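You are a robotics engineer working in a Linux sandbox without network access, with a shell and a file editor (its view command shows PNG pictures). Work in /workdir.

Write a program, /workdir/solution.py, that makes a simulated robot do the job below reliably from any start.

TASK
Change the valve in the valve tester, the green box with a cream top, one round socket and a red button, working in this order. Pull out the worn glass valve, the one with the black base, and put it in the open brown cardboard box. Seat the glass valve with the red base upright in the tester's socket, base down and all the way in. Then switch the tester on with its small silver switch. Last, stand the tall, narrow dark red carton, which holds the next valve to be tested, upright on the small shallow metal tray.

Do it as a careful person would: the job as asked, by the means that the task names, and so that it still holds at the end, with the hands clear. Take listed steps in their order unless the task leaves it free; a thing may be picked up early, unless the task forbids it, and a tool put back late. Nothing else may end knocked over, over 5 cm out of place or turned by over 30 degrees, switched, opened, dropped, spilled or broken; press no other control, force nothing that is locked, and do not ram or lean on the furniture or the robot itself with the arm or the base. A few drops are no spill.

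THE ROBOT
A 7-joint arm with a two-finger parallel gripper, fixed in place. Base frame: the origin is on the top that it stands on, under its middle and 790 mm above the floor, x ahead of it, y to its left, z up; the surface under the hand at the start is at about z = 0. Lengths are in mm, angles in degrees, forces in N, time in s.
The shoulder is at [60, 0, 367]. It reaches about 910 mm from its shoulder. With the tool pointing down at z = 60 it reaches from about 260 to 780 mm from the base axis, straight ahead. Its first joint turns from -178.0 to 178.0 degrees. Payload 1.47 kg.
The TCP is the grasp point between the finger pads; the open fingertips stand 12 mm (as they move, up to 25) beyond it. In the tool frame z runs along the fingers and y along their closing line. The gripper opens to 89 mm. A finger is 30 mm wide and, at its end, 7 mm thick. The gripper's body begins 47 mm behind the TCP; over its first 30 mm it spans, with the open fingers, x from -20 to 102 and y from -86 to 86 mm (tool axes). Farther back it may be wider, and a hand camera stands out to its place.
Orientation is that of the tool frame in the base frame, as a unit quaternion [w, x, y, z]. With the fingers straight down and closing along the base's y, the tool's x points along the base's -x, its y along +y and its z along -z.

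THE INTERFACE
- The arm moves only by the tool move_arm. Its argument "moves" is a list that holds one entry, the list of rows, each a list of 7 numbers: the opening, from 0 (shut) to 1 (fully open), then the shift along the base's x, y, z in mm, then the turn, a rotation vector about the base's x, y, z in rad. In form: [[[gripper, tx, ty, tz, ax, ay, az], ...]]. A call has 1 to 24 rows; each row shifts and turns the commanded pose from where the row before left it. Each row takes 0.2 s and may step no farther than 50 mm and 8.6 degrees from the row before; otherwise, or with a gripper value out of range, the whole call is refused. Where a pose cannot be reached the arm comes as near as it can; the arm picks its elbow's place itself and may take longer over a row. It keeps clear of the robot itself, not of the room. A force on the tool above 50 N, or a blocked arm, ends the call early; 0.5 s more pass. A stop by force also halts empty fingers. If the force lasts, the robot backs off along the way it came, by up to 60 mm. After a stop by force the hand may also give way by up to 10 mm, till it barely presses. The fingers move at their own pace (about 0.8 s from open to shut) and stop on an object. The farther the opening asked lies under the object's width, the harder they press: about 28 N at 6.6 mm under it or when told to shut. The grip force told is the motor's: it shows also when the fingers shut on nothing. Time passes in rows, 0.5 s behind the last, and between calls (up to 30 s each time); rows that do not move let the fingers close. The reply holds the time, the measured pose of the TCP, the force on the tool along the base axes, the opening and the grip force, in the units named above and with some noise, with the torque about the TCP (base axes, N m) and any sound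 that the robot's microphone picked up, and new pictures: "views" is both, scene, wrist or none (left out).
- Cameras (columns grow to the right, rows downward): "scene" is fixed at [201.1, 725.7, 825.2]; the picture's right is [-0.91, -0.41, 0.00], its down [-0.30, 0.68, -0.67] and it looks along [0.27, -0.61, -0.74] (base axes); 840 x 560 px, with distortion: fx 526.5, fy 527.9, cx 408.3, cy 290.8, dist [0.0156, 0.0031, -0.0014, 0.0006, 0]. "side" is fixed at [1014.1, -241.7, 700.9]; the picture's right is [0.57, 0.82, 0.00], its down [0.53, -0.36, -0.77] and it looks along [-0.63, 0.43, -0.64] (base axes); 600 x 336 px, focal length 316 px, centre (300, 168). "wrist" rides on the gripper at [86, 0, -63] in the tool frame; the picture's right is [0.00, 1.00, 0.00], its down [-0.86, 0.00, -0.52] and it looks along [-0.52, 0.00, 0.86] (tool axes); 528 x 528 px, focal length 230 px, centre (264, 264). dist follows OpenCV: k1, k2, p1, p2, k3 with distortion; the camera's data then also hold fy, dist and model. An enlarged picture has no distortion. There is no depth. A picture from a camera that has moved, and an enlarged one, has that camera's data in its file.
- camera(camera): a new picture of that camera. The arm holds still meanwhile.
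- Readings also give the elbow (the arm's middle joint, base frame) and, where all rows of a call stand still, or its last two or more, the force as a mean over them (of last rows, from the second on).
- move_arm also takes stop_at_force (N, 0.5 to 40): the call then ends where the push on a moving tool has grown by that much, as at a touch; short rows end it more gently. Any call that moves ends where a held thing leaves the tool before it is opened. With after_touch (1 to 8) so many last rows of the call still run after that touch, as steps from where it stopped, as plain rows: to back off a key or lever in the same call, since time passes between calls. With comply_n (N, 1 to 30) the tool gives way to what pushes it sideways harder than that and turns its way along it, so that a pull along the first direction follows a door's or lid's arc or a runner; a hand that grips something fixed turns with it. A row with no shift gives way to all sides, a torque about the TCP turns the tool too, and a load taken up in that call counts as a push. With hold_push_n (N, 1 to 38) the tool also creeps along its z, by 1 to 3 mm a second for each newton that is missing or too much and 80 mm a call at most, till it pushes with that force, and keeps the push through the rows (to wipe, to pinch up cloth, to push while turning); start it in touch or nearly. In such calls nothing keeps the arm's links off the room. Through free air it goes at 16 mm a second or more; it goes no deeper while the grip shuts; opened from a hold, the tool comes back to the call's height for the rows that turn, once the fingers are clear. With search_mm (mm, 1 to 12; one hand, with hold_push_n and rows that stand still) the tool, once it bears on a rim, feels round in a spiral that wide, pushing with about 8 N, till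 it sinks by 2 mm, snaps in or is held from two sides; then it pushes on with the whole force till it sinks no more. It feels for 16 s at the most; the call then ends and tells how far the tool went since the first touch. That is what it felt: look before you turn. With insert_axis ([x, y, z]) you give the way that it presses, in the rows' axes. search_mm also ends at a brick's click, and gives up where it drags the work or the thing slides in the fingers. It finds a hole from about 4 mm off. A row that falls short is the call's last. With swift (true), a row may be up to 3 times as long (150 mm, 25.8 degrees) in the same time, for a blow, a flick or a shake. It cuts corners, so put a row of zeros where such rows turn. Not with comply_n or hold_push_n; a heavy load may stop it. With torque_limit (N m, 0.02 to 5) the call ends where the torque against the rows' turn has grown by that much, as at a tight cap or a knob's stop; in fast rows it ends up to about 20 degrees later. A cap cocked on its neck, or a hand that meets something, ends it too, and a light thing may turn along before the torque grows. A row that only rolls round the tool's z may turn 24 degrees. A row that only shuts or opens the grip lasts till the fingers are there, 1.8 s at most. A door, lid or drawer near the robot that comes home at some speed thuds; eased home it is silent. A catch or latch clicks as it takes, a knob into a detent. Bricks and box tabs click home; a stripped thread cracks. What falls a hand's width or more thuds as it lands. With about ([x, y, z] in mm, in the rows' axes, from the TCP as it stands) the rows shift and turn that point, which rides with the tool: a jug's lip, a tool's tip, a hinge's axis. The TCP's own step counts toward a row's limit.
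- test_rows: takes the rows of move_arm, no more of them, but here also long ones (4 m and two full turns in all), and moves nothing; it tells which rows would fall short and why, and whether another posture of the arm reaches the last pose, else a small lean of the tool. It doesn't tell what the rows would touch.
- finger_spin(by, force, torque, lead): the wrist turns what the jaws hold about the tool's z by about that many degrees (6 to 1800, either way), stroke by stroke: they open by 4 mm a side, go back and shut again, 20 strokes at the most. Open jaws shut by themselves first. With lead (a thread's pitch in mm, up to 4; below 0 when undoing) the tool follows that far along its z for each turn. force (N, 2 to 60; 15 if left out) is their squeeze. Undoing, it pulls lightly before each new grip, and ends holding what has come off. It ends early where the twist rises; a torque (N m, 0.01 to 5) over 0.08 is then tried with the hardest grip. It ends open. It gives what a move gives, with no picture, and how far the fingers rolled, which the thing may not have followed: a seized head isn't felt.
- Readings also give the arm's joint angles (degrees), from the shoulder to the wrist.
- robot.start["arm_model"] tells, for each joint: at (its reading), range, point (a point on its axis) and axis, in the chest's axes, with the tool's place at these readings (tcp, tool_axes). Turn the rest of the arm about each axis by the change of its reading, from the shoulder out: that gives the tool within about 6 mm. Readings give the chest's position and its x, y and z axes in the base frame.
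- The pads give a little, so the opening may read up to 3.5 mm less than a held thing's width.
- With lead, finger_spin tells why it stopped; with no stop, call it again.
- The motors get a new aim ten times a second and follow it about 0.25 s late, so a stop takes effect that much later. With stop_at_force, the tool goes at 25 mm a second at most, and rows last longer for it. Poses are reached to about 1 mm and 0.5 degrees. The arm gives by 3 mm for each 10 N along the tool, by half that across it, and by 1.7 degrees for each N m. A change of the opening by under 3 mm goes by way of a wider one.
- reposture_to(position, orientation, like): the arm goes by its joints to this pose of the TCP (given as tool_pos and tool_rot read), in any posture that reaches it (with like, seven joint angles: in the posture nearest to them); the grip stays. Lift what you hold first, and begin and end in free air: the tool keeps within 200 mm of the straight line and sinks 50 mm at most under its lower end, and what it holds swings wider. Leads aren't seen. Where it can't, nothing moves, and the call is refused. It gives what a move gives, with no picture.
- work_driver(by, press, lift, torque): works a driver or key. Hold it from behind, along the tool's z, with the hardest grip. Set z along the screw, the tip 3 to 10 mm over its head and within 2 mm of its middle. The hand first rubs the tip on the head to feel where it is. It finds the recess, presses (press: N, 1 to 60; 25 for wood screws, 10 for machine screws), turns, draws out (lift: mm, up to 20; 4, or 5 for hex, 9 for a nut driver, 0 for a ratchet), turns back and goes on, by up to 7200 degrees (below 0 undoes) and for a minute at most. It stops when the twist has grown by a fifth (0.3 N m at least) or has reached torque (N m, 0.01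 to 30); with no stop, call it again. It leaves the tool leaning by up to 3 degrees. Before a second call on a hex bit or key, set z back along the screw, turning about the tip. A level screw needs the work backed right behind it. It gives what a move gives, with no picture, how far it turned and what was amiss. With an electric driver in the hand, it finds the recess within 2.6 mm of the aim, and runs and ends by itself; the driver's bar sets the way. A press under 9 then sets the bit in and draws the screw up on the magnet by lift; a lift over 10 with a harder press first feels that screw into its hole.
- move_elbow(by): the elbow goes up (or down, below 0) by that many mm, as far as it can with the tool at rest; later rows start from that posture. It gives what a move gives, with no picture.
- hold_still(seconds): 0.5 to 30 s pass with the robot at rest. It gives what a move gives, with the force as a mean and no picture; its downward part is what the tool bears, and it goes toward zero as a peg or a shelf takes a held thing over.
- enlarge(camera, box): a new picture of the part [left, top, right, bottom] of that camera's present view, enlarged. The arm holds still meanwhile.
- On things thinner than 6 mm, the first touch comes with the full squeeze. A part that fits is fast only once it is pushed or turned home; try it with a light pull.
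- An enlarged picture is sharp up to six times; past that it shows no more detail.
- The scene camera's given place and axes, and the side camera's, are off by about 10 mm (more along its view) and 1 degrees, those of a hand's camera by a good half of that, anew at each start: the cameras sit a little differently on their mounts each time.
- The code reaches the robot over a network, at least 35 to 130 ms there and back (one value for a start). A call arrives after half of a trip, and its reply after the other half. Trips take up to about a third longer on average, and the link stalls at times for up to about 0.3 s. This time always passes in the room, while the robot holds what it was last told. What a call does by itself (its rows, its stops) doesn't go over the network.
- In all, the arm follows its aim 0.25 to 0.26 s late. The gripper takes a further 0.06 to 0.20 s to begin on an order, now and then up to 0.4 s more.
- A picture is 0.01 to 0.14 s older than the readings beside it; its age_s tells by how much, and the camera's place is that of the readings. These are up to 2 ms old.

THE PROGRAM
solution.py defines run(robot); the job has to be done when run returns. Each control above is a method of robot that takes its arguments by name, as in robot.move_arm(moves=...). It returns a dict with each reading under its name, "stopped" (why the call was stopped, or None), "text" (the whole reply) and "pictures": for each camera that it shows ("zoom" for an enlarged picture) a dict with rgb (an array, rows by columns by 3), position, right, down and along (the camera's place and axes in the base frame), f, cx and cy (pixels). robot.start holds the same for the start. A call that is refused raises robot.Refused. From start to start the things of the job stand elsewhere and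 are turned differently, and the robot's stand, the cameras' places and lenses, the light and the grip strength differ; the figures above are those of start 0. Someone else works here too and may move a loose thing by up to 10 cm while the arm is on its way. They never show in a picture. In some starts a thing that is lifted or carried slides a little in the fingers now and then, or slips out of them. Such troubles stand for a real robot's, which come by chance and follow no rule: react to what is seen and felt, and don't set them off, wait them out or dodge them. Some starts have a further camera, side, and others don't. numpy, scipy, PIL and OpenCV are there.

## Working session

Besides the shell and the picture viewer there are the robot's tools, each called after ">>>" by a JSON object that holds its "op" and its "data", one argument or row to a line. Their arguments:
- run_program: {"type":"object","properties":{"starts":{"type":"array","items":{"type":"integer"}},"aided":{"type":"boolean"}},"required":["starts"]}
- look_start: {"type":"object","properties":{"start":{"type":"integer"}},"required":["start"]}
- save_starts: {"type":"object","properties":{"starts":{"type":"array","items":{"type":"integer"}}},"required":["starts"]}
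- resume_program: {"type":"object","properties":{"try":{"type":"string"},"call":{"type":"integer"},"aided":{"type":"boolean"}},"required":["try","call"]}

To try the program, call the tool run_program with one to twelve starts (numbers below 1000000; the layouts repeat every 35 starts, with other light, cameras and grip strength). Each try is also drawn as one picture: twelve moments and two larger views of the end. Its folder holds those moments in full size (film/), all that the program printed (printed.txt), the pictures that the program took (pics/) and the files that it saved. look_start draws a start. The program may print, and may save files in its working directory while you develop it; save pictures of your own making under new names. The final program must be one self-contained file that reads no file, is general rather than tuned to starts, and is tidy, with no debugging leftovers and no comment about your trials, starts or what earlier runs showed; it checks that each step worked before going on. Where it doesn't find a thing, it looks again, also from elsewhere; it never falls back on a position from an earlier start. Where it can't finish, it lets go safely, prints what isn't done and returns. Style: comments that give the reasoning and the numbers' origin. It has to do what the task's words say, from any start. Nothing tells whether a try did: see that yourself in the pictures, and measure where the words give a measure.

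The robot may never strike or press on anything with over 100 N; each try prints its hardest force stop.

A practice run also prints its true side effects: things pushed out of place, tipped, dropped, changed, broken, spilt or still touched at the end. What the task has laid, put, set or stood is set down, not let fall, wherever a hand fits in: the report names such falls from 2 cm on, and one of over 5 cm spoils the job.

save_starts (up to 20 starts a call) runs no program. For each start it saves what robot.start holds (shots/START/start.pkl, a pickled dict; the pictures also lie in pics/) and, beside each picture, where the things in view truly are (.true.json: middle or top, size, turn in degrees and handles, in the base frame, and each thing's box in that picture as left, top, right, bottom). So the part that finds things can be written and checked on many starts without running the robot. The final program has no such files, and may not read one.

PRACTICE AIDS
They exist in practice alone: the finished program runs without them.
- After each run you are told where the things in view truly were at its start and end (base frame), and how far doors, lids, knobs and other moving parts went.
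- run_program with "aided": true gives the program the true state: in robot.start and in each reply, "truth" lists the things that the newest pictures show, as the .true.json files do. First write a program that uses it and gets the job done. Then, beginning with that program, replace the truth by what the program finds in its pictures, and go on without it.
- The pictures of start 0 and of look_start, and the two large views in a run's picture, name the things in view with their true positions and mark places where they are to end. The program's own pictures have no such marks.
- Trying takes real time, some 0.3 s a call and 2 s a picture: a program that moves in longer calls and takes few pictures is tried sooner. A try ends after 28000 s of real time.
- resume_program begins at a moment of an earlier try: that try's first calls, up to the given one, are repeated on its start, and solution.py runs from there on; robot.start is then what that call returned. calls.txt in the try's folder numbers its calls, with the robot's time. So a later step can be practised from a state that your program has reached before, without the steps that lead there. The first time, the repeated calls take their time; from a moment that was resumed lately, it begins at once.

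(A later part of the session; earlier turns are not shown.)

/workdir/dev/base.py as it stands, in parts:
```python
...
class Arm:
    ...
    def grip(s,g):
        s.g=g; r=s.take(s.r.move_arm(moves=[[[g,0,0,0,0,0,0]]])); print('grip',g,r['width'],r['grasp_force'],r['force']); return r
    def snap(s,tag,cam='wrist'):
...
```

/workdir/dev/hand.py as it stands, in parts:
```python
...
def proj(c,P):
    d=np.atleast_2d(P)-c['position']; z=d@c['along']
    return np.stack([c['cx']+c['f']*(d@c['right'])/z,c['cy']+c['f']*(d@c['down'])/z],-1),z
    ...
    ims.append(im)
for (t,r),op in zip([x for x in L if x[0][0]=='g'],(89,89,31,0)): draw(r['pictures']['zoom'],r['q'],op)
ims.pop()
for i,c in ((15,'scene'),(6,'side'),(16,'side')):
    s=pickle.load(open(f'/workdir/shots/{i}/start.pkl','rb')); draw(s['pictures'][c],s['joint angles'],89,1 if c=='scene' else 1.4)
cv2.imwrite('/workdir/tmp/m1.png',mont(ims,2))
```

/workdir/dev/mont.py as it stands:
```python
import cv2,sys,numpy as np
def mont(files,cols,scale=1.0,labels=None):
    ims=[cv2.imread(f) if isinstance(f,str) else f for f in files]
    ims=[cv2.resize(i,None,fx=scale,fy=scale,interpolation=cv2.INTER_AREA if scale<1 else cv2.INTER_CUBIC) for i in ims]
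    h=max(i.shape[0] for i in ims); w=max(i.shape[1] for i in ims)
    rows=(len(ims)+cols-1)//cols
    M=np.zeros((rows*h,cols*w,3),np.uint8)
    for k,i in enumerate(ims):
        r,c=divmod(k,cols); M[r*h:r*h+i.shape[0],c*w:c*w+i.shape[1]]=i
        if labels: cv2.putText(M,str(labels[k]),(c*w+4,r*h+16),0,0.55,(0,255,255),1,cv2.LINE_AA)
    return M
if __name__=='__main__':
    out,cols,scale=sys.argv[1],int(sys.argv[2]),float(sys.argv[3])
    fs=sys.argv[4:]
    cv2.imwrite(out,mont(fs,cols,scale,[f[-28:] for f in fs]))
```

View /workdir/tmp/m1.png

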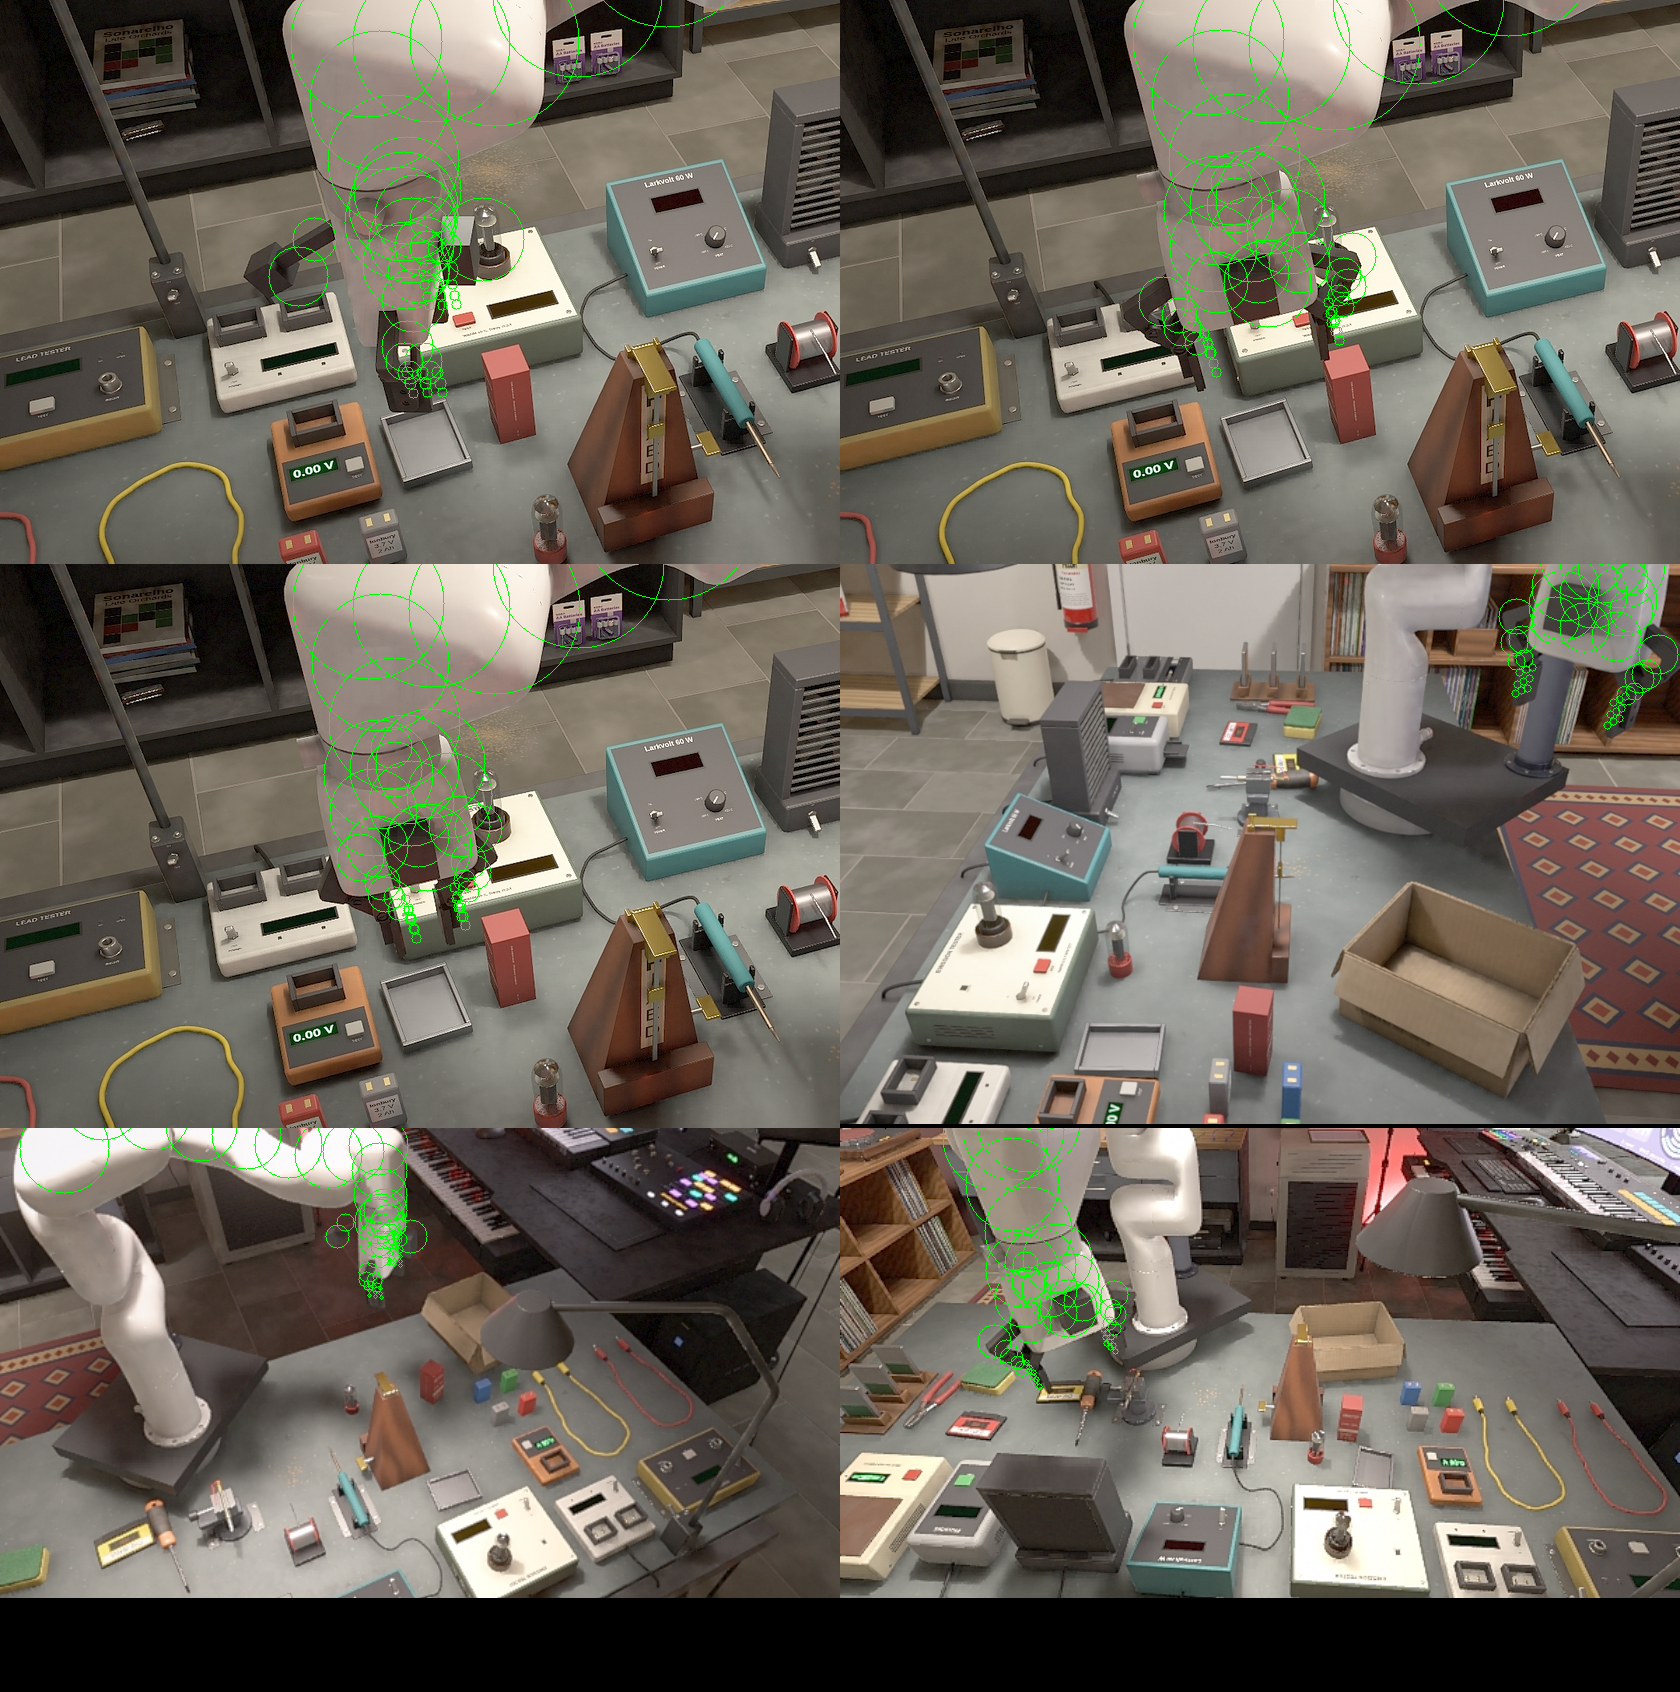

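```bash
cd /workdir; mkdir -p src; cat > src/a_motion.py <<'E'
import cv2
import numpy as np
from scipy import ndimage
from scipy.optimize import least_squares, minimize
from scipy.spatial.transform import Rotation

UP = np.array([0.0, 0.0, 1.0])
FULL_OPENING = 89.0


class Trouble(Exception):
    """A step went wrong in a way that a fresh look and another try may mend."""


class Dropped(Trouble):
    """The held thing left the fingers."""


def unit(v):
    return v / np.maximum(np.linalg.norm(v, axis=-1, keepdims=True), 1e-9)


def wrap(degrees, period=360.0):
    return (degrees + period / 2) % period - period / 2


def compass(degrees):
    return np.array([np.cos(np.radians(degrees)), np.sin(np.radians(degrees)), 0.0])


def turn_z(degrees):
    return np.column_stack([compass(degrees), compass(degrees + 90), UP])


def tool_axes(poses):
    yaw, pitch = np.radians(poses[..., 3]), np.radians(poses[..., 4])
    cy, sy, cp, sp = np.cos(yaw), np.sin(yaw), np.cos(pitch), np.sin(pitch)
    return np.stack([np.stack([cy * cp, sy, cy * sp], -1),
                     np.stack([sy * cp, -cy, sy * sp], -1),
                     np.stack([sp, 0 * sp, -cp], -1)], -2)


def raised(pose, by):
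    return pose + np.array([0, 0, by, 0, 0])


def between(corners, step, turn):
    """Poses along a chain of poses, at most `step` mm and `turn` degrees apart."""
    out = []
    for a, b in zip(corners, corners[1:]):
        d = b - a
        count = int(np.ceil(max(np.linalg.norm(d[:3]) / step, np.hypot(*d[3:]) / turn, 1e-9)))
        out += [a + d * (i + 1) / count for i in range(count)]
    return np.array(out)


def fingertip(opening):
    return 25.0 - 13.0 * (opening / FULL_OPENING) ** 3


def hand_spheres(opening):
    half, tip = opening / 2, fingertip(opening)
    spheres = [(-50, 0, -100, 30), (92, 0, -74, 24), (68, 0, -105, 16)]
    spheres += [(0, 0, z, 46) for z in (-165, -205, -250)]
    for y in (-30, 0, 30):
        spheres += [(0, y, -68, 23), (0, y, -98, 31), (0, 0.6 * y, -128, 38)]
    for side in (-1, 1):
        spheres += [(x, side * (half + 4), tip - back, 4.5) for x in (-11, 0, 11) for back in (4, 18)]
        for x in (-7, 7):
            spheres += [(x, side * (half + 12), tip - 34, 10), (x, side * (half + 20), tip - 52, 14)]
        spheres.append((0, side * (0.75 * half + 36), -62, 18))
    return np.array(spheres, float)


class Linkage:
    def __init__(self, start):
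        model = start["arm_model"]
        point, axis = np.array(model["point"]), np.array(model["axis"])
        self.shoulder = np.array(start["chest position"]) + point[1]
        self.upper = np.linalg.norm(point[3] - point[1])
        self.fore = np.linalg.norm(point[5] - point[3])
        self.kink = np.arccos(abs(unit(point[5] - point[3]) @ axis[4]))
        to_tcp = np.array(model["tcp"]) - point[5]
        self.hand = abs(to_tcp @ axis[6])
        self.offset = np.sqrt(to_tcp @ to_tcp - self.hand ** 2)

    def heading(self, place):
        return np.degrees(np.arctan2(place[1] - self.shoulder[1], place[0] - self.shoulder[0]))

    def solve(self, poses):
        axes = tool_axes(poses)
        x, z = axes[..., 0], axes[..., 2]
        knuckle = poses[:, :3] - self.hand * z
        forearm = unit((knuckle - self.shoulder) * [1, 1, 0])
        for _ in range(8):
            across = unit(forearm - z * np.sum(forearm * z, 1, keepdims=True))
            wrist = knuckle - self.offset * across
            span = wrist - self.shoulder
            out, reach = unit(span * [1, 1, 0]), np.linalg.norm(span, axis=1)
            cosine = (reach ** 2 + self.fore ** 2 - self.upper ** 2) / (2 * reach * self.fore)
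            slope = np.arcsin(span[:, 2] / reach) - np.arccos(np.clip(cosine, -1, 1)) + self.kink
            forearm = out * np.cos(slope)[:, None] + UP * np.sin(slope)[:, None]
        hinge = np.cross(across, z)
        twist = np.degrees(np.arccos(np.clip(np.sum(hinge * np.cross(UP, out), 1), -1, 1)))
        bend = np.degrees(np.arccos(np.sum(forearm * z, 1)))
        roll = np.degrees(np.arccos(np.clip(np.sum(across * x, 1), -1, 1)))
        easy = (reach < self.upper + self.fore - 12) & (reach > 200) & (bend > 12) & (twist < 70) & (roll < 155)
        links = [wrist + side * 42 * hinge - back * forearm for side in (-1, 1) for back in (0, 70, 140, 210)]
        return easy, np.stack(links, 1), (reach, bend, twist, roll)


class Room:
    def __init__(self, linkage):
        self.linkage = linkage
        self.blocks = {}

    def gap(self, points, ignore=()):
        gap = points[..., 2].copy()
        for name, blocks in self.blocks.items():
            if name in ignore:
                continue
            for centre, axes, size in blocks:
                out = np.abs((points - centre) @ axes) - np.asarray(size) / 2
                gap = np.minimum(gap, np.linalg.norm(np.maximum(out, 0), axis=-1) + np.minimum(out.max(-1), 0))
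        return gap

    def clearance(self, poses, spheres, ignore=()):
        easy, links, _ = self.linkage.solve(poses)
        result = np.full(len(poses), -1000.0)
        if easy.any():
            poses, links = poses[easy], links[easy]
            centres = poses[:, None, :3] + np.einsum("nij,sj->nsi", tool_axes(poses), spheres[:, :3])
            result[easy] = np.minimum((self.gap(centres, ignore) - spheres[:, 3]).min(1),
                                      self.gap(links, ignore).min(1) - 50)
        return result

    def route(self, a, b, spheres):
        side = np.append(np.cross(unit((b - a)[:3] * [1, 1, 0]), UP), [0, 0])
        routes = [[a, b]]
        for height in (150, 175, 200, 240, 290, 340):
            a_up, b_up = raised(a, max(0, height - a[2])), raised(b, max(0, height - b[2]))
            routes += [[a, a_up, b_up, b], [a, a_up, np.append(a_up[:3], b[3:]), b_up, b],
                       [a, a_up, np.append(b_up[:3], a[3:]), b_up, b]]
            for share in (0.25, 0.5, 0.75):
                for aside in (0, -70, 70, -140, 140, -220, 220):
                    via = a + share * (b - a) + aside * side
                    via[2] = height
                    routes += [[a, via, b], [a, a_up, via, b_up, b]]
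        routes.sort(key=lambda r: np.linalg.norm(np.diff(r, axis=0)[:, :3], axis=1).sum() + 5 * len(r))
        wanted = min(25.0, self.clearance(np.array([a, b]), spheres).min() - 2)
        best, best_gap = None, 6.0
        for route in routes:
            gap = self.clearance(between(route, 20, 8), spheres).min()
            if gap > best_gap:
                best, best_gap = route, gap
                if gap >= wanted:
                    break
        if best is None:
            raise Trouble("no clear way for the arm")
        return best


class Arm:
    def __init__(self, robot):
        self.robot = robot
        self.opening = FULL_OPENING
        self.load = None
        self.read(robot.start)
        self.adopt_reading()

    def read(self, reply):
        self.reply = reply
        w, x, y, z = reply["tool_rot"]
        self.place = np.array(reply["tool_pos"], float)
        self.axes = Rotation.from_quat([x, y, z, w]).as_matrix()
        self.width = reply["width"]

    def adopt_reading(self, near_yaw=0.0):
        x, y, z = self.axes.T
        yaw = near_yaw + wrap(np.degrees(np.arctan2(y[0], -y[1])) - near_yaw)
        self.pose = np.append(self.place, [yaw, np.degrees(np.arctan2(x[2], -z[2]))])
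        self.aim_axes = self.axes

    def send(self, rows, **options):
        rows = [[self.opening / FULL_OPENING] + [float(v) for v in row] for row in rows]
        self.read(self.robot.move_arm(moves=[rows], **options))
        return self.reply

    def follow(self, corners, step=40.0, **options):
        poses = between([self.pose] + list(corners), step, 7.5)
        for first in range(0, len(poses), 24):
            rows = []
            for pose in poses[first:first + 24]:
                axes = tool_axes(pose)
                rows.append([*(pose - self.pose)[:3], *Rotation.from_matrix(axes @ self.aim_axes.T).as_rotvec()])
                self.pose, self.aim_axes = pose, axes
            stopped = self.send(rows, **options)["stopped"]
            if stopped:
                self.adopt_reading(self.pose[3])
                return stopped
        return None

    def rest(self, **options):
        return self.send([[0] * 6] * 2, **options)

    def trim(self):
        for _ in range(3):
            error = self.pose[:3] - self.place
            twist = Rotation.from_matrix(self.aim_axes @ self.axes.T).as_rotvec()
            if np.linalg.norm(error[:2]) < 0.6 and abs(error[2]) < 1.5:
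                break
            self.send([[*error, *twist], [0] * 6])

    def grip(self, opening):
        self.opening = opening
        self.send([[0] * 6])
E
cat > dev/aided.py <<'E'
import sys,pickle,time
exec(open('/workdir/src/a_motion.py').read())
np.set_printoptions(precision=1,suppress=True,linewidth=200)
class Rec:
    def __init__(s,robot): s.r=robot; s.start=robot.start; s.Refused=robot.Refused; s.log=[('start',{},robot.start,'start')]; s.tag=''; s.hooks=[]
    def __getattr__(s,n):
        def f(**k):
            r=getattr(s.r,n)(**k); s.log.append((n,k,r,s.tag))
            for h in s.hooks: h(n,k,r)
            return r
        return f
    def save(s):
        for n,k,r,t in s.log:
            for c,p in (r.get('pictures') or {}).items():
                if 'rgb' in p: p['png']=cv2.imencode('.png',p.pop('rgb'))[1]
        pickle.dump(s.log,open('log.pkl','wb'))
def blk(c,yaw,local,size): return (np.array([c[0],c[1],0])+turn_z(yaw)@np.array(local,float),turn_z(yaw),size)
class Aided:
    def __init__(s,robot):
        s.rb=robot; s.T={}; robot.hooks.append(s.hook); s.hook('',{},robot.start)
        s.arm=Arm(robot); s.link=Linkage(robot.start); s.room=Room(s.link); s.load=np.zeros((0,4)); s.held=None
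    def hook(s,n,k,r):
        if r.get('stopped'): print('  STOP',r['stopped'][:150],r.get('width'))
        if 'sound' in r.get('text',''): print('  SOUND',[l for l in r['text'].split('\n') if 'sound' in l])
        if not r.get('pictures'): return
        V=[t for t in r.get('truth',[]) if t['name']=='power valve']
        for t in r.get('truth',[]):
            nm={'mailing carton':'box','boxed power valve':'carton','parts tray':'tray','valve tester socket':'socket'}.get(t['name'])
            c=np.array(t.get('centre',t.get('top')))
            if t['name']=='power valve':
                if 'worn' not in s.T or 'red' not in s.T: nm='worn' if c[2]>80 else 'red'
                elif getattr(s,'held',None) in ('worn','red'):
                    o='red' if s.held=='worn' else 'worn'
                    if len(V)==2: nm=o if t is min(V,key=lambda v:np.linalg.norm(np.array(v['centre'])-s.T[o]['c'])) else s.held
                    else: nm=o if np.linalg.norm(c-s.T[o]['c'])<5 else s.held
                else: nm=min(('worn','red'),key=lambda m:np.linalg.norm(s.T[m]['c']-c))
            if nm:
                if nm in s.T and nm!=getattr(s,'held',None) and np.linalg.norm(s.T[nm]['c']-c)>3: print('  MOVED',nm,s.T[nm]['c'],c,t.get('tilt'),'at',s.rb.tag,len(s.rb.log))
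                s.T[nm]=dict(t,c=c)
    def update(s):
        T=s.T; B=s.room.blocks; so=T['socket']['c']; y=-135
        B['tester']=[blk(so,y,(-30,-25,32),(200,160,64)),blk(so,y,(0,0,70),(46,46,16))]
        B['lamp']=[blk(so,y,(-33,-69,560),(130,130,100)),blk(so,y,(-180,0,580),(300,200,50))]
        m=so+np.array([-261,176,0])
        B['metronome']=[blk(m,y,(0,0,20),(110,117,40)),blk(m,y,(0,8,70),(95,88,60)),blk(m,y,(0,-3,125),(72,66,50)),blk(m,y,(0,-12,175),(54,50,50)),blk(m,y,(0,-30,204),(34,60,12)),blk(m,y,(68,3,40),(30,12,30))]
        B['packs']=[blk(so+np.array([dx,dy,0]),y,(0,0,28),(34,20,56)) for dx,dy in ((-82,343),(-135,396),(-32,392),(-85,445))]+[blk(so+np.array([32,280,0]),y,(0,0,22),(85,115,44)),blk(so+np.array([-320,66,0]),y,(0,0,26),(50,195,52))]
        b=T['box']; B['box']=[blk(b['c'],b['yaw'],(sx*117,0,50),(14,207,100)) for sx in (-1,1)]+[blk(b['c'],b['yaw'],(0,sy*92,50),(248,24,100)) for sy in (-1,1)]
        for n in ('carton','red','worn'):
            B.pop(n,None)
            if n!=s.held: t=T[n]; B[n]=[(t['c'],turn_z(t['yaw']),t['size'])]
    def spheres(s,op=None): return np.r_[hand_spheres(max(s.arm.width,0) if op is None else op),s.load]
    def go(s,pose):
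        s.update(); t=time.time(); r=s.room.route(s.arm.pose,pose,s.spheres()); t=time.time()-t
        st=s.arm.follow(r[1:],step=45 if s.held is None else 35)
        print(s.rb.tag,'go',pose,len(r),'%.1fs'%t,'err',s.arm.place-pose[:3],'q',s.arm.reply['joint angles'],np.array(s.link.solve(pose[None])[2]).ravel(),s.arm.reply['clock'])
        s.check(st)
    def check(s,st):
        if s.held and s.arm.width<15: raise Dropped()
        if st: raise Trouble(st)
    def look(s,tag):
        s.rb.tag=tag; s.arm.rest(views='wrist'); s.update(); s.pic=s.arm.reply['pictures']['wrist']
        if s.held:
            t=s.T[s.held]; print('  inhand',tag,s.arm.axes.T@(t['c']-s.arm.place),'tilt',t['tilt'],'w',s.arm.width,s.arm.reply['grasp_force'])
    def zoom(s,tag,pt,half):
        c=s.pic; d=pt-c['position']; z=d@c['along']; h=max(44,min(200,half*c['f']/z))
        u=np.clip(c['cx']+c['f']*(d@c['right'])/z,h,528-h); v=np.clip(c['cy']+c['f']*(d@c['down'])/z,h,528-h)
        s.rb.tag=tag; s.rb.enlarge(camera='wrist',box=[int(u-h),int(v-h),int(u-h)+int(2*h),int(v-h)+int(2*h)])
    def polar(s,r,h,z,spin,pitch): return np.append(s.link.shoulder*[1,1,0]+r*compass(h)+z*UP,[h+spin,pitch])
    def best(s,poses,sph,rise,ignore=(),cost=0):
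        g=np.min([s.room.clearance(raised(poses,u),sph,ignore) for u in np.linspace(0,rise,4)],0)
        v=np.minimum(g,22)-cost; i=np.argmax(v); return poses[i],g[i],v[i]
    def ring(s,p,pitch,yaws=None):
        h=s.link.heading(p); sp=np.arange(-150,151,10.) if yaws is None else wrap(np.array(yaws)-h)
        return np.array([[*p,h+a,pitch] for a in sp]),np.abs(sp)/40
    def vantage(s,p,spin,z=200):
        c=[]
        for zz in (z,z+30,z-20,z+70):
          for pitch in (20,10,0):
            for ds in (0,-20,20):
                yaw=s.link.heading(p)+spin+ds; R=tool_axes(np.array([0,0,0,yaw,pitch])); cam=R@[86,0,-63]; al=R@[-.517,0,.856]
                d=al+(-UP-al)*0.3
                xy=p-d*((zz+cam[2]-p[2])/-d[2])-cam; c.append([xy[0],xy[1],zz,yaw,pitch])
        c=np.array(c); g=s.room.clearance(c,s.spheres()); return c[np.argmax(np.minimum(g,25)-np.arange(len(c))*.01)]
    def pick(s,name,pitches,grip_z,op,place_fn):
        for attempt in range(3):
            t=s.T[name]; c=t['c'].copy(); opts=[]
            for k,pitch in enumerate(pitches):
                P,cost=s.ring(c+[0,0,grip_z],pitch,None if name!='carton' else t['yaw']+np.arange(4)*90)
                p,g,v=s.best(P,hand_spheres(op),70,(name,),cost); _,g2,v2=place_fn(pitch); opts.append((min(v,v2)-k,g,g2,p))
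            v,g,g2,p=max(opts,key=lambda o:o[0]); print('pick',name,p,'gaps',g,g2)
            s.rb.tag='to_'+name; s.go(raised(p,70)); s.look('hover_'+name); s.zoom('hoverz_'+name,c,55)
            if np.linalg.norm(s.T[name]['c']-c)>3: continue
            s.arm.grip(op); s.arm.trim(); s.check(s.arm.follow([p],step=20)); s.arm.trim(); s.look('around_'+name)
            if np.linalg.norm(s.T[name]['c']-c)>3: s.arm.follow([raised(p,70)],step=20); continue
            s.arm.grip(0); s.held=name; s.look('gripped_'+name); s.zoom('grippedz_'+name,c-[0,0,25],35)
            R=tool_axes(p); r=15.5 if name!='carton' else 24; hh=t['size'][2]/2
            s.load=np.array([[*(R.T@(c+[0,0,z]-p[:3])),r] for z in (-hh+r*.6,0)])
            s.rb.tag='lift_'+name; s.check(s.arm.follow([raised(p,45 if name=='worn' else 80)],step=15)); s.look('lifted_'+name)
            return p
    def put(s,pose,op,rise,above):
        name=s.held
        s.check(s.arm.follow([raised(pose,above)],step=20)); s.arm.trim()
        st=s.arm.follow([raised(pose,-12)],step=10,stop_at_force=4); print('put',name,s.arm.place-pose[:3],s.arm.reply['force'])
        if s.arm.width<15: raise Dropped()
        s.look('down_'+name); s.arm.grip(op); s.held=None; s.load=np.zeros((0,4)); s.arm.follow([raised(pose,rise)],step=25); s.look('after_'+name); print('  now',s.T[name])
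    def run(s):
        a=s.arm; q7=a.reply['joint angles'][6]; n=int(np.ceil(abs(q7)/22))
        a.send([[0,0,0,*(a.axes[:,2]*np.radians(-q7/n))]]*n); print(a.reply['joint angles'])
        A=s.polar(380,12,380,0,25); x,y,z,w=Rotation.from_matrix(tool_axes(A)).as_quat()
        a.read(s.rb.reposture_to(position=A[:3].tolist(),orientation=[w,x,y,z],like=[12,-25,0,135,0,45,0])); a.adopt_reading(12); print(a.reply['joint angles'],a.reply['clock'])
        s.look('survey')
        for p in (s.polar(400,50,400,0,25),s.polar(620,48,340,60,15),s.polar(600,33,300,-30,20)):
            s.check(a.follow([p],step=45)); s.look('survey')
        so=s.T['socket']['c']; mid=so+turn_z(-135)@[-30,-25,0]
        for sp in (70,0,-70): s.rb.tag='to_tester'; s.go(s.vantage(mid,sp,195)); s.look('tester')
        def boxplace(pitch):
            b=s.T['box']; P=[];C=[]
            for u in range(-75,76,25):
                for v in range(-40,41,20):
                    p,c=s.ring(b['c']*[1,1,0]+turn_z(b['yaw'])@[u,v,56],pitch); P.append(p[::2]); C.append(c[::2]+np.hypot(u,v)/20)
            return s.best(np.concatenate(P),hand_spheres(52),130,(),np.concatenate(C))
        p=s.pick('worn',(20,10,28),10,56,boxplace)
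        for i in range(3):
            c=s.T['box']['c'].copy(); pl,g,_=boxplace(p[4]); print('box',pl,g); s.rb.tag='to_box'; s.go(raised(pl,130)); s.look('over_box')
            if np.linalg.norm(s.T['box']['c']-c)<3: break
        s.put(pl,52,130,15)
        for sp in (-40,40): s.rb.tag='to_seered'; s.go(s.vantage(s.T['red']['c'],sp,230)); s.look('see_red')
        def sockplace(pitch):
            P,c=s.ring(s.T['socket']['c']+[0,0,51],pitch); return s.best(P,hand_spheres(52),60,('worn','red'),c)
        p=s.pick('red',(15,5,25,-8),10,56,sockplace); pl,g,_=sockplace(p[4]); print('socket',pl,g)
        s.rb.tag='to_socket'; s.go(raised(pl,55)); s.look('over_socket'); s.zoom('over_socketz',a.place-[0,0,35],35)
        t=s.T['red']; pl[:2]-=(t['c']-a.place)[:2]
        s.put(pl,52,70,24)
        s.rb.tag='to_switch'; d=compass(-45); pv=s.T['socket']['c']*[1,1,0]+[25,117,73]; R=tool_axes(np.array([0,0,0,45,15.]))
        p=np.append(pv-32*d-25*R[:,2],[45,15]); print('switch gap',s.room.clearance(p[None],hand_spheres(0),('tester',)))
        s.go(raised(p,80)); s.look('over_switch'); a.grip(0); s.check(a.follow([p],step=20)); a.trim()
        st=a.follow([p+np.append(d*36,[0,0])],step=6,stop_at_force=4); print('switch',(a.place-p[:3])@d-32,a.reply['force'])
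        a.follow([p,raised(p,80)],step=20); a.grip(89); s.look('switched')
        for sp in (-40,40): s.rb.tag='to_seecarton'; s.go(s.vantage(s.T['carton']['c'],sp,200)); s.look('see_carton')
        def trayplace(pitch):
            t=s.T['tray']; P,c=s.ring(t['c']*[1,1,0]+[0,0,70],pitch,t['yaw']+np.arange(4)*90); return s.best(P,hand_spheres(62),80,('carton',),c)
        p=s.pick('carton',(10,0,20,-10),19,64,trayplace)
        for i in range(3):
            c=s.T['tray']['c'].copy(); pl,g,_=trayplace(p[4]); print('tray',pl,g); s.rb.tag='to_tray'; s.go(raised(pl,90)); s.look('over_tray')
            if np.linalg.norm(s.T['tray']['c']-c)<3: break
        s.put(pl,62,90,18)
def run(robot):
    rb=Rec(robot); t0=time.time()
    try:
        j=Aided(rb)
        try: j.run()
        except Trouble as e:
            print('TROUBLE',repr(e),rb.tag,j.arm.place); rb.hold_still(seconds=1.5); j.held=None; j.arm.opening=89; j.arm.rest(views='both'); print([t for t in j.arm.reply['truth'] if 'power valve' in t['name']])
    finally:
        rb.save(); print('real',time.time()-t0)
E
cat > solution.py <<'E'
exec(open('/workdir/dev/aided.py').read())
E
python3 - <<'E'
exec(open('/workdir/dev/aided.py').read())
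s=pickle.load(open('/workdir/shots/0/start.pkl','rb')); L=Linkage(s); print(vars(L))
P=np.array([[732,-53,114,-4.5,20],[406,449,55,52,20],[742,70,95,45,15],[560,330,330,33,10],[533,30,50,-60,15],[533,30,50,-60,25]]); e,l,x=L.solve(P); print(e,np.array(x).T)
E
```

```text
{'shoulder': array([ 60.1,  -0.2, 366.9]), 'upper': np.float64(297.65431292020617), 'fore': np.float64(351.1294063447264), 'kink': np.float64(0.2223413851214583), 'hand': np.float64(246.8), 'offset': np.float64(76.0321642464556)}
[ True  True  True  True  True  True] [[520.2  44.3   0.    0. ]
 [424.5  24.4   0.3   0.7]
 [564.7  60.3  11.5  46.9]
 [518.6  81.1   0.1   0.5]
 [384.4  39.6  22.1  84.8]
 [379.8  39.8  38.7 101. ]]
```

>>> {"op": "run_program", "data": {
  "starts": [3,13],
  "aided": true
}}

```text
start 3: the program ran to its end; ended at 55 s after 35 calls; force stops 0; side effects: valve was dropped, not set down; power valve was let fall 6 cm into its place; picture: runs/006_start3/film.png
truly, at the start (base frame, mm): power valve middle [732.0, -53.0, 105.0], turned -45.0 degrees; mailing carton middle [627.0, 653.0, 50.0], turned 163.0 degrees; power valve middle [515.0, 23.0, 41.0], turned 69.0 degrees; valve tester socket top [732.0, -53.0, 63.0], turned -135.0 degrees; valve tester power switch middle [753.0, 68.0, 72.0], turned to -0.0 degrees (shut 0.0, open 50.0); boxed power valve middle [421.0, 233.0, 48.0], turned 66.0 degrees; parts tray middle [642.0, 148.0, 7.0], turned 15.0 degrees; metronome pendulum catch middle [446.0, 148.0, 202.0], turned to -0.0 degrees (shut 0.0, open 70.0); metronome pendulum middle [441.0, 153.0, 131.0], turned to 0.0 degrees (shut -28.0, open 28.0); metronome middle [471.0, 123.0, 105.0], turned -135.0 degrees; radio microphone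 pack middle [598.0, 343.0, 28.0], turned -135.0 degrees; radio microphone pack middle [651.0, 290.0, 28.0], turned -135.0 degrees; metronome winding key middle [424.0, 70.0, 40.0], turned to -0.0 degrees (shut 0.0, open 360.0); radio microphone pack middle [647.0, 392.0, 28.0], turned -135.0 degrees; radio microphone pack middle [700.0, 339.0, 28.0], turned -135.0 degrees; battery meter test button middle [724.0, 229.0, 29.0], slid to -0.0 (shut 0.0, open 2.0)
truly, at the end (base frame, mm): power valve middle [522.0, 662.0, 47.0], turned 64.0 degrees; mailing carton middle [606.0, 664.0, 50.0], turned 158.0 degrees; power valve middle [515.0, 23.0, 41.0], turned 69.0 degrees; valve tester socket top [732.0, -53.0, 63.0], turned -135.0 degrees; valve tester power switch middle [753.0, 68.0, 72.0], turned to -0.0 degrees (shut 0.0, open 50.0); boxed power valve middle [421.0, 233.0, 48.0], turned 66.0 degrees; parts tray middle [642.0, 148.0, 7.0], turned 15.0 degrees; yellow test lead second plug middle [707.0, 446.0, 8.0], turned -137.0 degrees; yellow test lead first plug middle [756.0, 495.0, 8.0], turned -137.0 degrees; radio microphone pack middle [647.0, 392.0, 28.0], turned -135.0 degrees; red test lead second plug middle [834.0, 573.0, 8.0], turned 46.0 degrees; radio microphone pack middle [598.0, 343.0, 28.0], turned -135.0 degrees; radio microphone pack middle [700.0, 339.0, 28.0], turned -135.0 degrees; red test lead first plug middle [884.0, 623.0, 8.0], turned -136.0 degrees; radio microphone pack middle [651.0, 290.0, 28.0], turned -135.0 degrees; yellow test lead middle [837.0, 365.0, 4.0]
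truly, parts that move: valve tester power switch turns from 0 (shut) to 50 (open) degrees: -0 at the start, -0 to -0 on the way, -0 at the end; metronome pendulum catch turns from 0 (shut) to 70 (open) degrees: -0 at the start, -0 to -0 on the way, -0 at the end; metronome pendulum turns from -28 (shut) to 28 (open) degrees: 0 at the start, 0 to 0 on the way, 0 at the end; metronome winding key turns from 0 (shut) to 360 (open) degrees: -0 at the start, -0 to -0 on the way, -0 at the end; battery meter test button slides from 0 (shut) to 2 (open) mm: -0 at the start, -0 to -0 on the way, -0 at the end; soldering station power switch turns from 0 (shut) to 50 (open) degrees: -0 at the start, -0 to -0 on the way, -0 at the end; valve tester test button slides from 0 (shut) to 2 (open) mm: -0 at the start, -0 to -0 on the way, -0 at the end; soldering station heat knob turns from 0 (shut) to 270 (open) degrees: 0 at the start, 0 to 0 on the way, 0 at the end
[31.9, 2.5, 6.0, 111.6, -0.3, 66.1, 0.2]
[-1.8, -38.8, 12.3, 150.1, 12.9, 43.6, -10.0] 4.5
to_tester go [725.  -41.2 195.   68.8  20. ] 3 0.2s err [-0.1  2.6 -2.6] q [-21.6, 44.8, 17.9, 79.6, 8.9, 53.0, -83.2] [572.6  79.5  20.   82.2] 19.5
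to_tester go [706.5 -13.5 195.   -1.2  20. ] 2 0.0s err [-0.1  0.8  0.1] q [6.7, 31.2, -8.3, 104.5, 8.3, 24.7, -5.2] [491.9  49.9   0.    0. ] 23.2
to_tester go [717.3   8.5 195.  -51.2  20. ] 2 0.0s err [-0.5  0.3  0.6] q [30.3, 41.6, -31.7, 91.7, 5.1, 40.6, 55.5] [536.5  66.7  18.3  63.1] 26.2
pick worn [732.  -53.  115.  -44.5  28. ] gaps 13.984921266761877 -16.36133603925966
to_worn go [732.  -53.  185.  -44.5  28. ] 2 0.0s err [-1.   1.3 -1.1] q [27.3, 42.7, -33.1, 97.3, 1.4, 26.3, 48.9] [518.9  53.3  24.7  57.2] 29.0
  inhand gripped_worn [-3.9  0.6  9.1] tilt 0 w 27.9 27.4
  inhand lifted_worn [-4.1  0.1  9.9] tilt 0 w 27.9 28.0
box [543.6 636.7  56.   62.8  28. ] -16.36133603925966
to_box go [543.6 636.7 186.   62.8  28. ] 2 0.0s err [-1.2  1.3  1.1] q [43.4, 61.4, 15.5, 58.2, -11.8, 34.1, -6.6] [618.2  59.3   6.2  13.2] 47.8
  inhand over_box [-4.2 -0.2  9.1] tilt 0 w 27.9 28.0
  STOP stopped in row 6: the arm was blocked (hand on something outside); the commanded pose is now the measured one 27.9
TROUBLE Trouble('stopped in row 6: the arm was blocked (hand on something outside); the commanded pose is now the measured one') over_box [550.  644.7 115.5]
  MOVED worn [542. 638. 176.] [522. 662.  47.] 0 at over_box 36
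  MOVED box [627. 653.  50.] [606. 664.  50.] 0 at over_box 36
[{'name': 'power valve', 'centre': [522.0, 662.0, 47.0], 'size': [31.0, 31.0, 81.0], 'yaw': 64.0, 'tilt': 0, 'foot_top_z': [6.0, 87.0]}, {'name': 'power valve', 'centre': [515.0, 23.0, 41.0], 'size': [31.0, 31.0, 81.0], 'yaw': 69.0, 'tilt': 0, 'foot_top_z': [0.0, 81.0]}, {'name': 'boxed power valve', 'centre': [421.0, 233.0, 48.0], 'size': [38.0, 38.0, 95.0], 'yaw': 66.0, 'tilt': 0, 'foot_top_z': [0.0, 95.0]}]
real 128.17284989356995

start 13: the program ran to its end; ended at 142 s after 104 calls; force stops 0; side effects: none; picture: runs/006_start13/film.png
truly, at the start (base frame, mm): power valve middle [732.0, -53.0, 105.0], turned -45.0 degrees; mailing carton middle [425.0, 452.0, 50.0], turned -175.0 degrees; power valve middle [581.0, 249.0, 41.0], turned -104.0 degrees; valve tester socket top [732.0, -53.0, 63.0], turned -135.0 degrees; valve tester power switch middle [753.0, 68.0, 72.0], turned to -0.0 degrees (shut 0.0, open 50.0); boxed power valve middle [558.0, 62.0, 48.0], turned -46.0 degrees; parts tray middle [691.0, 161.0, 7.0], turned -42.0 degrees; metronome pendulum catch middle [446.0, 148.0, 202.0], turned to -0.0 degrees (shut 0.0, open 70.0); metronome pendulum middle [440.0, 154.0, 131.0], turned to 0.0 degrees (shut -28.0, open 28.0); soldering iron middle [412.0, 13.0, 43.0], turned -135.0 degrees; soldering station power switch middle [577.0, -155.0, 64.0], turned to -0.0 degrees (shut 0.0, open 50.0); soldering station heat knob middle [527.0, -209.0, 62.0], turned to 0.0 degrees (shut 0.0, open 270.0); metronome winding key middle [424.0, 71.0, 40.0], turned to -0.0 degrees (shut 0.0, open 360.0); solder wire dispenser middle [371.0, -102.0, 31.0], turned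 -135.0 degrees; metronome middle [471.0, 123.0, 105.0], turned -135.0 degrees; jack plug with its wire hooked on middle [235.0, -128.0, 88.0], turned -135.0 degrees
truly, at the end (base frame, mm): power valve middle [448.0, 474.0, 47.0], turned 60.0 degrees; mailing carton middle [425.0, 452.0, 50.0], turned -175.0 degrees; power valve middle [732.0, -53.0, 105.0], turned -138.0 degrees; valve tester socket top [732.0, -53.0, 63.0], turned -135.0 degrees; valve tester power switch middle [753.0, 68.0, 72.0], turned to -0.0 degrees (shut 0.0, open 50.0); boxed power valve middle [691.0, 161.0, 50.0], turned 48.0 degrees; parts tray middle [691.0, 161.0, 7.0], turned -42.0 degrees; battery meter test button middle [724.0, 229.0, 29.0], slid to -0.0 (shut 0.0, open 2.0); valve tester test button middle [714.0, 36.0, 63.0], slid to -0.0 (shut 0.0, open 2.0); battery meter middle [764.0, 227.0, 22.0], turned -135.0 degrees; radio microphone pack middle [650.0, 290.0, 28.0], turned -135.0 degrees; valve tester middle [735.0, -14.0, 39.0], turned -135.0 degrees; radio microphone pack middle [700.0, 340.0, 28.0], turned -135.0 degrees; radio microphone pack middle [597.0, 343.0, 28.0], turned -135.0 degrees; metronome middle [471.0, 123.0, 105.0], turned -135.0 degrees; metronome pendulum catch middle [446.0, 148.0, 202.0], turned to -0.0 degrees (shut 0.0, open 70.0)
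truly, parts that move: valve tester power switch turns from 0 (shut) to 50 (open) degrees: -0 at the start, -0 to 9.4 on the way, -0 at the end; metronome pendulum catch turns from 0 (shut) to 70 (open) degrees: -0 at the start, -0 to -0 on the way, -0 at the end; metronome pendulum turns from -28 (shut) to 28 (open) degrees: 0 at the start, 0 to 0 on the way, 0 at the end; soldering station power switch turns from 0 (shut) to 50 (open) degrees: -0 at the start, -0 to -0 on the way, -0 at the end; soldering station heat knob turns from 0 (shut) to 270 (open) degrees: 0 at the start, 0 to 0 on the way, 0 at the end; metronome winding key turns from 0 (shut) to 360 (open) degrees: -0 at the start, -0 to -0 on the way, -0 at the end; valve tester test button slides from 0 (shut) to 2 (open) mm: -0 at the start, -0 to -0 on the way, -0 at the end; battery meter test button slides from 0 (shut) to 2 (open) mm: -0 at the start, -0 to -0 on the way, -0 at the end
8 27.6
  inhand lifted_red [-1.2 -0.1  8.6] tilt 0 w 27.8 27.7
socket [732.  -53.  114.   -4.5   5. ] 12.586265830686528
to_socket go [732.  -53.  169.   -4.5   5. ] 2 0.0s err [0.6 0.1 1.5] q [7.0, 47.5, -16.7, 76.6, 15.9, 53.0, -8.4] [578.1  77.2   0.    0. ] 80.8
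  inhand over_socket [-0.9  0.3  8.1] tilt 0 w 27.8 27.8
  STOP stopped in row 4: the force on the tool changed by as much as was asked; the commanded pose now lies on the row's line, as far along as the tool got 27.8
put red [ 1.1 -0.2 -1. ] [-0.6, 0.1, 1.4]
  inhand down_red [-0.8  0.4  8.3] tilt 0 w 27.8 27.5
  now {'name': 'power valve', 'centre': [732.0, -53.0, 105.0], 'size': [31.0, 31.0, 81.0], 'yaw': -138.0, 'tilt': 0, 'foot_top_z': [64.0, 145.0], 'c': array([732., -53., 105.])}
switch gap [56.3]
to_switch go [729.8  82.1 177.1  45.   15. ] 3 0.1s err [-0.8 -0.4  2. ] q [4.2, 41.2, 0.7, 86.5, 13.6, 41.5, -49.7] [552.   66.4  10.7  44.4] 94.3
  STOP stopped in row 4: the force on the tool changed by as much as was asked; the commanded pose now lies on the row's line, as far along as the tool got 0.1
switch -18.101933598375606 [-1.0, 1.4, 2.0]
to_seecarton go [535.9  76.3 200.  -32.9  20. ] 2 0.0s err [-0.1 -1.5 -1.4] q [56.8, 9.7, -44.9, 137.3, -18.9, 22.8, 63.1] [353.3  49.   19.5  58.7] 106.8
to_seecarton go [540.1  42.7 200.   47.1  20. ] 5 0.1s err [ 0.1 -0.8 -2.8] q [16.8, 7.6, -14.3, 135.9, 37.0, 26.5, -76.2] [353.3  49.   19.5  58.7] 111.2
pick carton [558.  62.  67. -46. -10.] gaps 19.133298344495046 27.64088955971274
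to_carton go [558.  62. 137. -46. -10.] 3 0.1s err [-0.9 -1.5 -2.2] q [30.9, 30.0, -28.6, 113.5, 28.8, 50.1, 30.4] [453.6  71.2   8.   46.7] 115.9
  inhand gripped_carton [ 3.5  0.1 18.2] tilt 0 w 38.4 28.4
  inhand lifted_carton [ 3.7  0.  18.5] tilt 0 w 38.4 28.0
tray [691. 161.  70.  48. -10.] 27.64088955971274
to_tray go [691. 161. 160.  48. -10.] 2 0.0s err [-0.8  0.4 -0.8] q [23.7, 55.8, -13.6, 60.5, 6.1, 73.3, -34.9] [613.7  98.3   5.3  32. ] 131.4
  inhand over_tray [ 3.6 -0.3 19.1] tilt 0 w 38.4 28.1
  STOP stopped in row 3: the force on the tool changed by as much as was asked; the commanded pose now lies on the row's line, as far along as the tool got 38.4
put carton [-0.1 -0.3 -1.1] [0.9, -0.5, 0.5]
  inhand down_carton [ 3.6 -0.1 18.6] tilt 0 w 38.4 27.6
  now {'name': 'boxed power valve', 'centre': [691.0, 161.0, 50.0], 'size': [38.0, 38.0, 95.0], 'yaw': 48.0, 'tilt': 0, 'foot_top_z': [2.0, 97.0], 'c': array([691., 161.,  50.])}
real 358.6737480163574
```

```bash
cd /workdir; cat > dev/logs.py <<'E'
import sys,pickle,cv2,numpy as np; sys.path.insert(0,'/workdir/dev')
from mont import mont
def load(path):
    L=pickle.load(open(path if path.endswith('.pkl') else path+'/log.pkl','rb'))
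    for n,k,r,t in L:
        for c,p in (r.get('pictures') or {}).items():
            if 'png' in p: p['rgb']=cv2.imdecode(p['png'],cv2.IMREAD_COLOR)
    return L
if __name__=='__main__':
    L=load(sys.argv[1]); out,cols,scale=sys.argv[2],int(sys.argv[3]),float(sys.argv[4]); pat=sys.argv[5:]
    ims=[];lab=[]
    for i,(n,k,r,t) in enumerate(L):
        if pat and not any(t.startswith(p) or str(i)==p for p in pat): continue
        for c,p in (r.get('pictures') or {}).items():
            if t=='start' and not pat: continue
            ims.append(p['rgb'][...,::-1].copy()); lab.append(f'{i} {t}')
    cv2.imwrite(out,mont(ims,cols,scale,lab))
E
python3 dev/logs.py runs/006_start13 tmp/m1.png 7 0.6; head -30 runs/006_start13/printed.txt | cut -c1-200
```

```text
[-73.4, -25.7, 57.2, 127.7, 23.2, 68.8, 18.9]
[-1.9, -39.1, 12.6, 150.4, 12.9, 43.3, -9.9] 4.2
to_tester go [725.  -41.2 195.   68.8  20. ] 3 0.2s err [-0.8  1.6 -1.4] q [-21.3, 45.0, 17.4, 78.8, 9.0, 54.1, -83.4] [572.5  79.5  20.   82.2] 18.5
to_tester go [706.5 -13.5 195.   -1.2  20. ] 2 0.0s err [0.2 0.7 0.5] q [6.2, 31.3, -7.9, 104.3, 8.9, 25.0, -5.9] [491.7  49.9   0.    0. ] 22.2
to_tester go [717.3   8.5 195.  -51.2  20. ] 2 0.1s err [-0.  -1.3  0.2] q [30.2, 41.6, -31.7, 91.7, 5.1, 40.4, 55.1] [536.3  66.7  18.3  63.1] 25.2
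pick worn [732.  -53.  115.  -44.5  20. ] gaps 14.318644996500296 16.524169150671796
to_worn go [732.  -53.  185.  -44.5  20. ] 2 0.0s err [ 0.3  0.1 -0.5] q [20.3, 42.9, -27.2, 90.3, 6.8, 36.4, 41.3] [539.   61.8  15.7  50. ] 28.2
  inhand gripped_worn [-3.2  0.1  9.6] tilt 0 w 28.0 28.0
  inhand lifted_worn [-4.3 -0.3 10.2] tilt 0 w 28.0 27.8
box [448.2 474.1  56.   60.7  20. ] 16.524169150671796
to_box go [448.2 474.1 186.   60.7  20. ] 2 0.0s err [-1.8  2.7 -2. ] q [38.9, 27.7, 11.9, 113.0, -3.9, 20.3, -9.1] [458.8  46.    5.2  14.1] 45.0
  inhand over_box [-3.6  0.4 10.3] tilt 0 w 28.0 27.8
  STOP stopped in row 3: the force on the tool changed by as much as was asked; the commanded pose now lies on the row's line, as far along as the tool got 28.0
put worn [ 0.3 -0.2  1.4] [0.5, 0.3, 0.4]
  inhand down_worn [-3.8 -0.4  9.7] tilt 0 w 28.0 28.1
  now {'name': 'power valve', 'centre': [448.0, 474.0, 47.0], 'size': [31.0, 31.0, 81.0], 'yaw': 60.0, 'tilt': 0, 'foot_top_z': [6.0, 87.0], 'c': array([448., 474.,  47.])}
to_seered go [560.4 254.3 230.  -14.4  20. ] 2 0.0s err [-0.6 -2.5 -2. ] q [50.3, 16.7, -21.1, 119.6, -15.7, 31.3, 57.5] [434.6  57.5  17.1  54. ] 58.0
to_seered go [572.2 229.7 230.   65.6  20. ] 2 0.0s err [-0.1  0.7 -0.7] q [11.6, 16.2, 9.7, 118.6, 20.9, 32.9, -61.4] [434.6  57.5  17.1  54. ] 61.8
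pick red [581.  249.   51.   25.6   5. ] gaps 27.847326503578728 12.586265830686528
to_red go [581.  249.  121.   25.6   5. ] 2 0.0s err [ 1.4 -2.1  0.3] q [33.7, 34.3, -8.9, 107.6, 8.4, 33.7, -5.9] [480.   58.8   0.    0. ] 64.8
  inhand gripped_red [-1.2 -0.3  9.7] tilt 0 w 27.8 27.6
  inhand lifted_red [-1.2 -0.1  8.6] tilt 0 w 27.8 27.7
socket [732.  -53.  114.   -4.5   5. ] 12.586265830686528
to_socket go [732.  -53.  169.   -4.5   5. ] 2 0.0s err [0.6 0.1 1.5] q [7.0, 47.5, -16.7, 76.6, 15.9, 53.0, -8.4] [578.1  77.2   0.    0. ] 80.8
  inhand over_socket [-0.9  0.3  8.1] tilt 0 w 27.8 27.8
  STOP stopped in row 4: the force on the tool changed by as much as was asked; the commanded pose now lies on the row's line, as far along as the tool got 27.8
put red [ 1.1 -0.2 -1. ] [-0.6, 0.1, 1.4]
  inhand down_red [-0.8  0.4  8.3] tilt 0 w 27.8 27.5
  now {'name': 'power valve', 'centre': [732.0, -53.0, 105.0], 'size': [31.0, 31.0, 81.0], 'yaw': -138.0, 'tilt': 0, 'foot_top_z': [64.0, 145.0], 'c': array([732., -53., 105.])}
switch gap [56.3]
```

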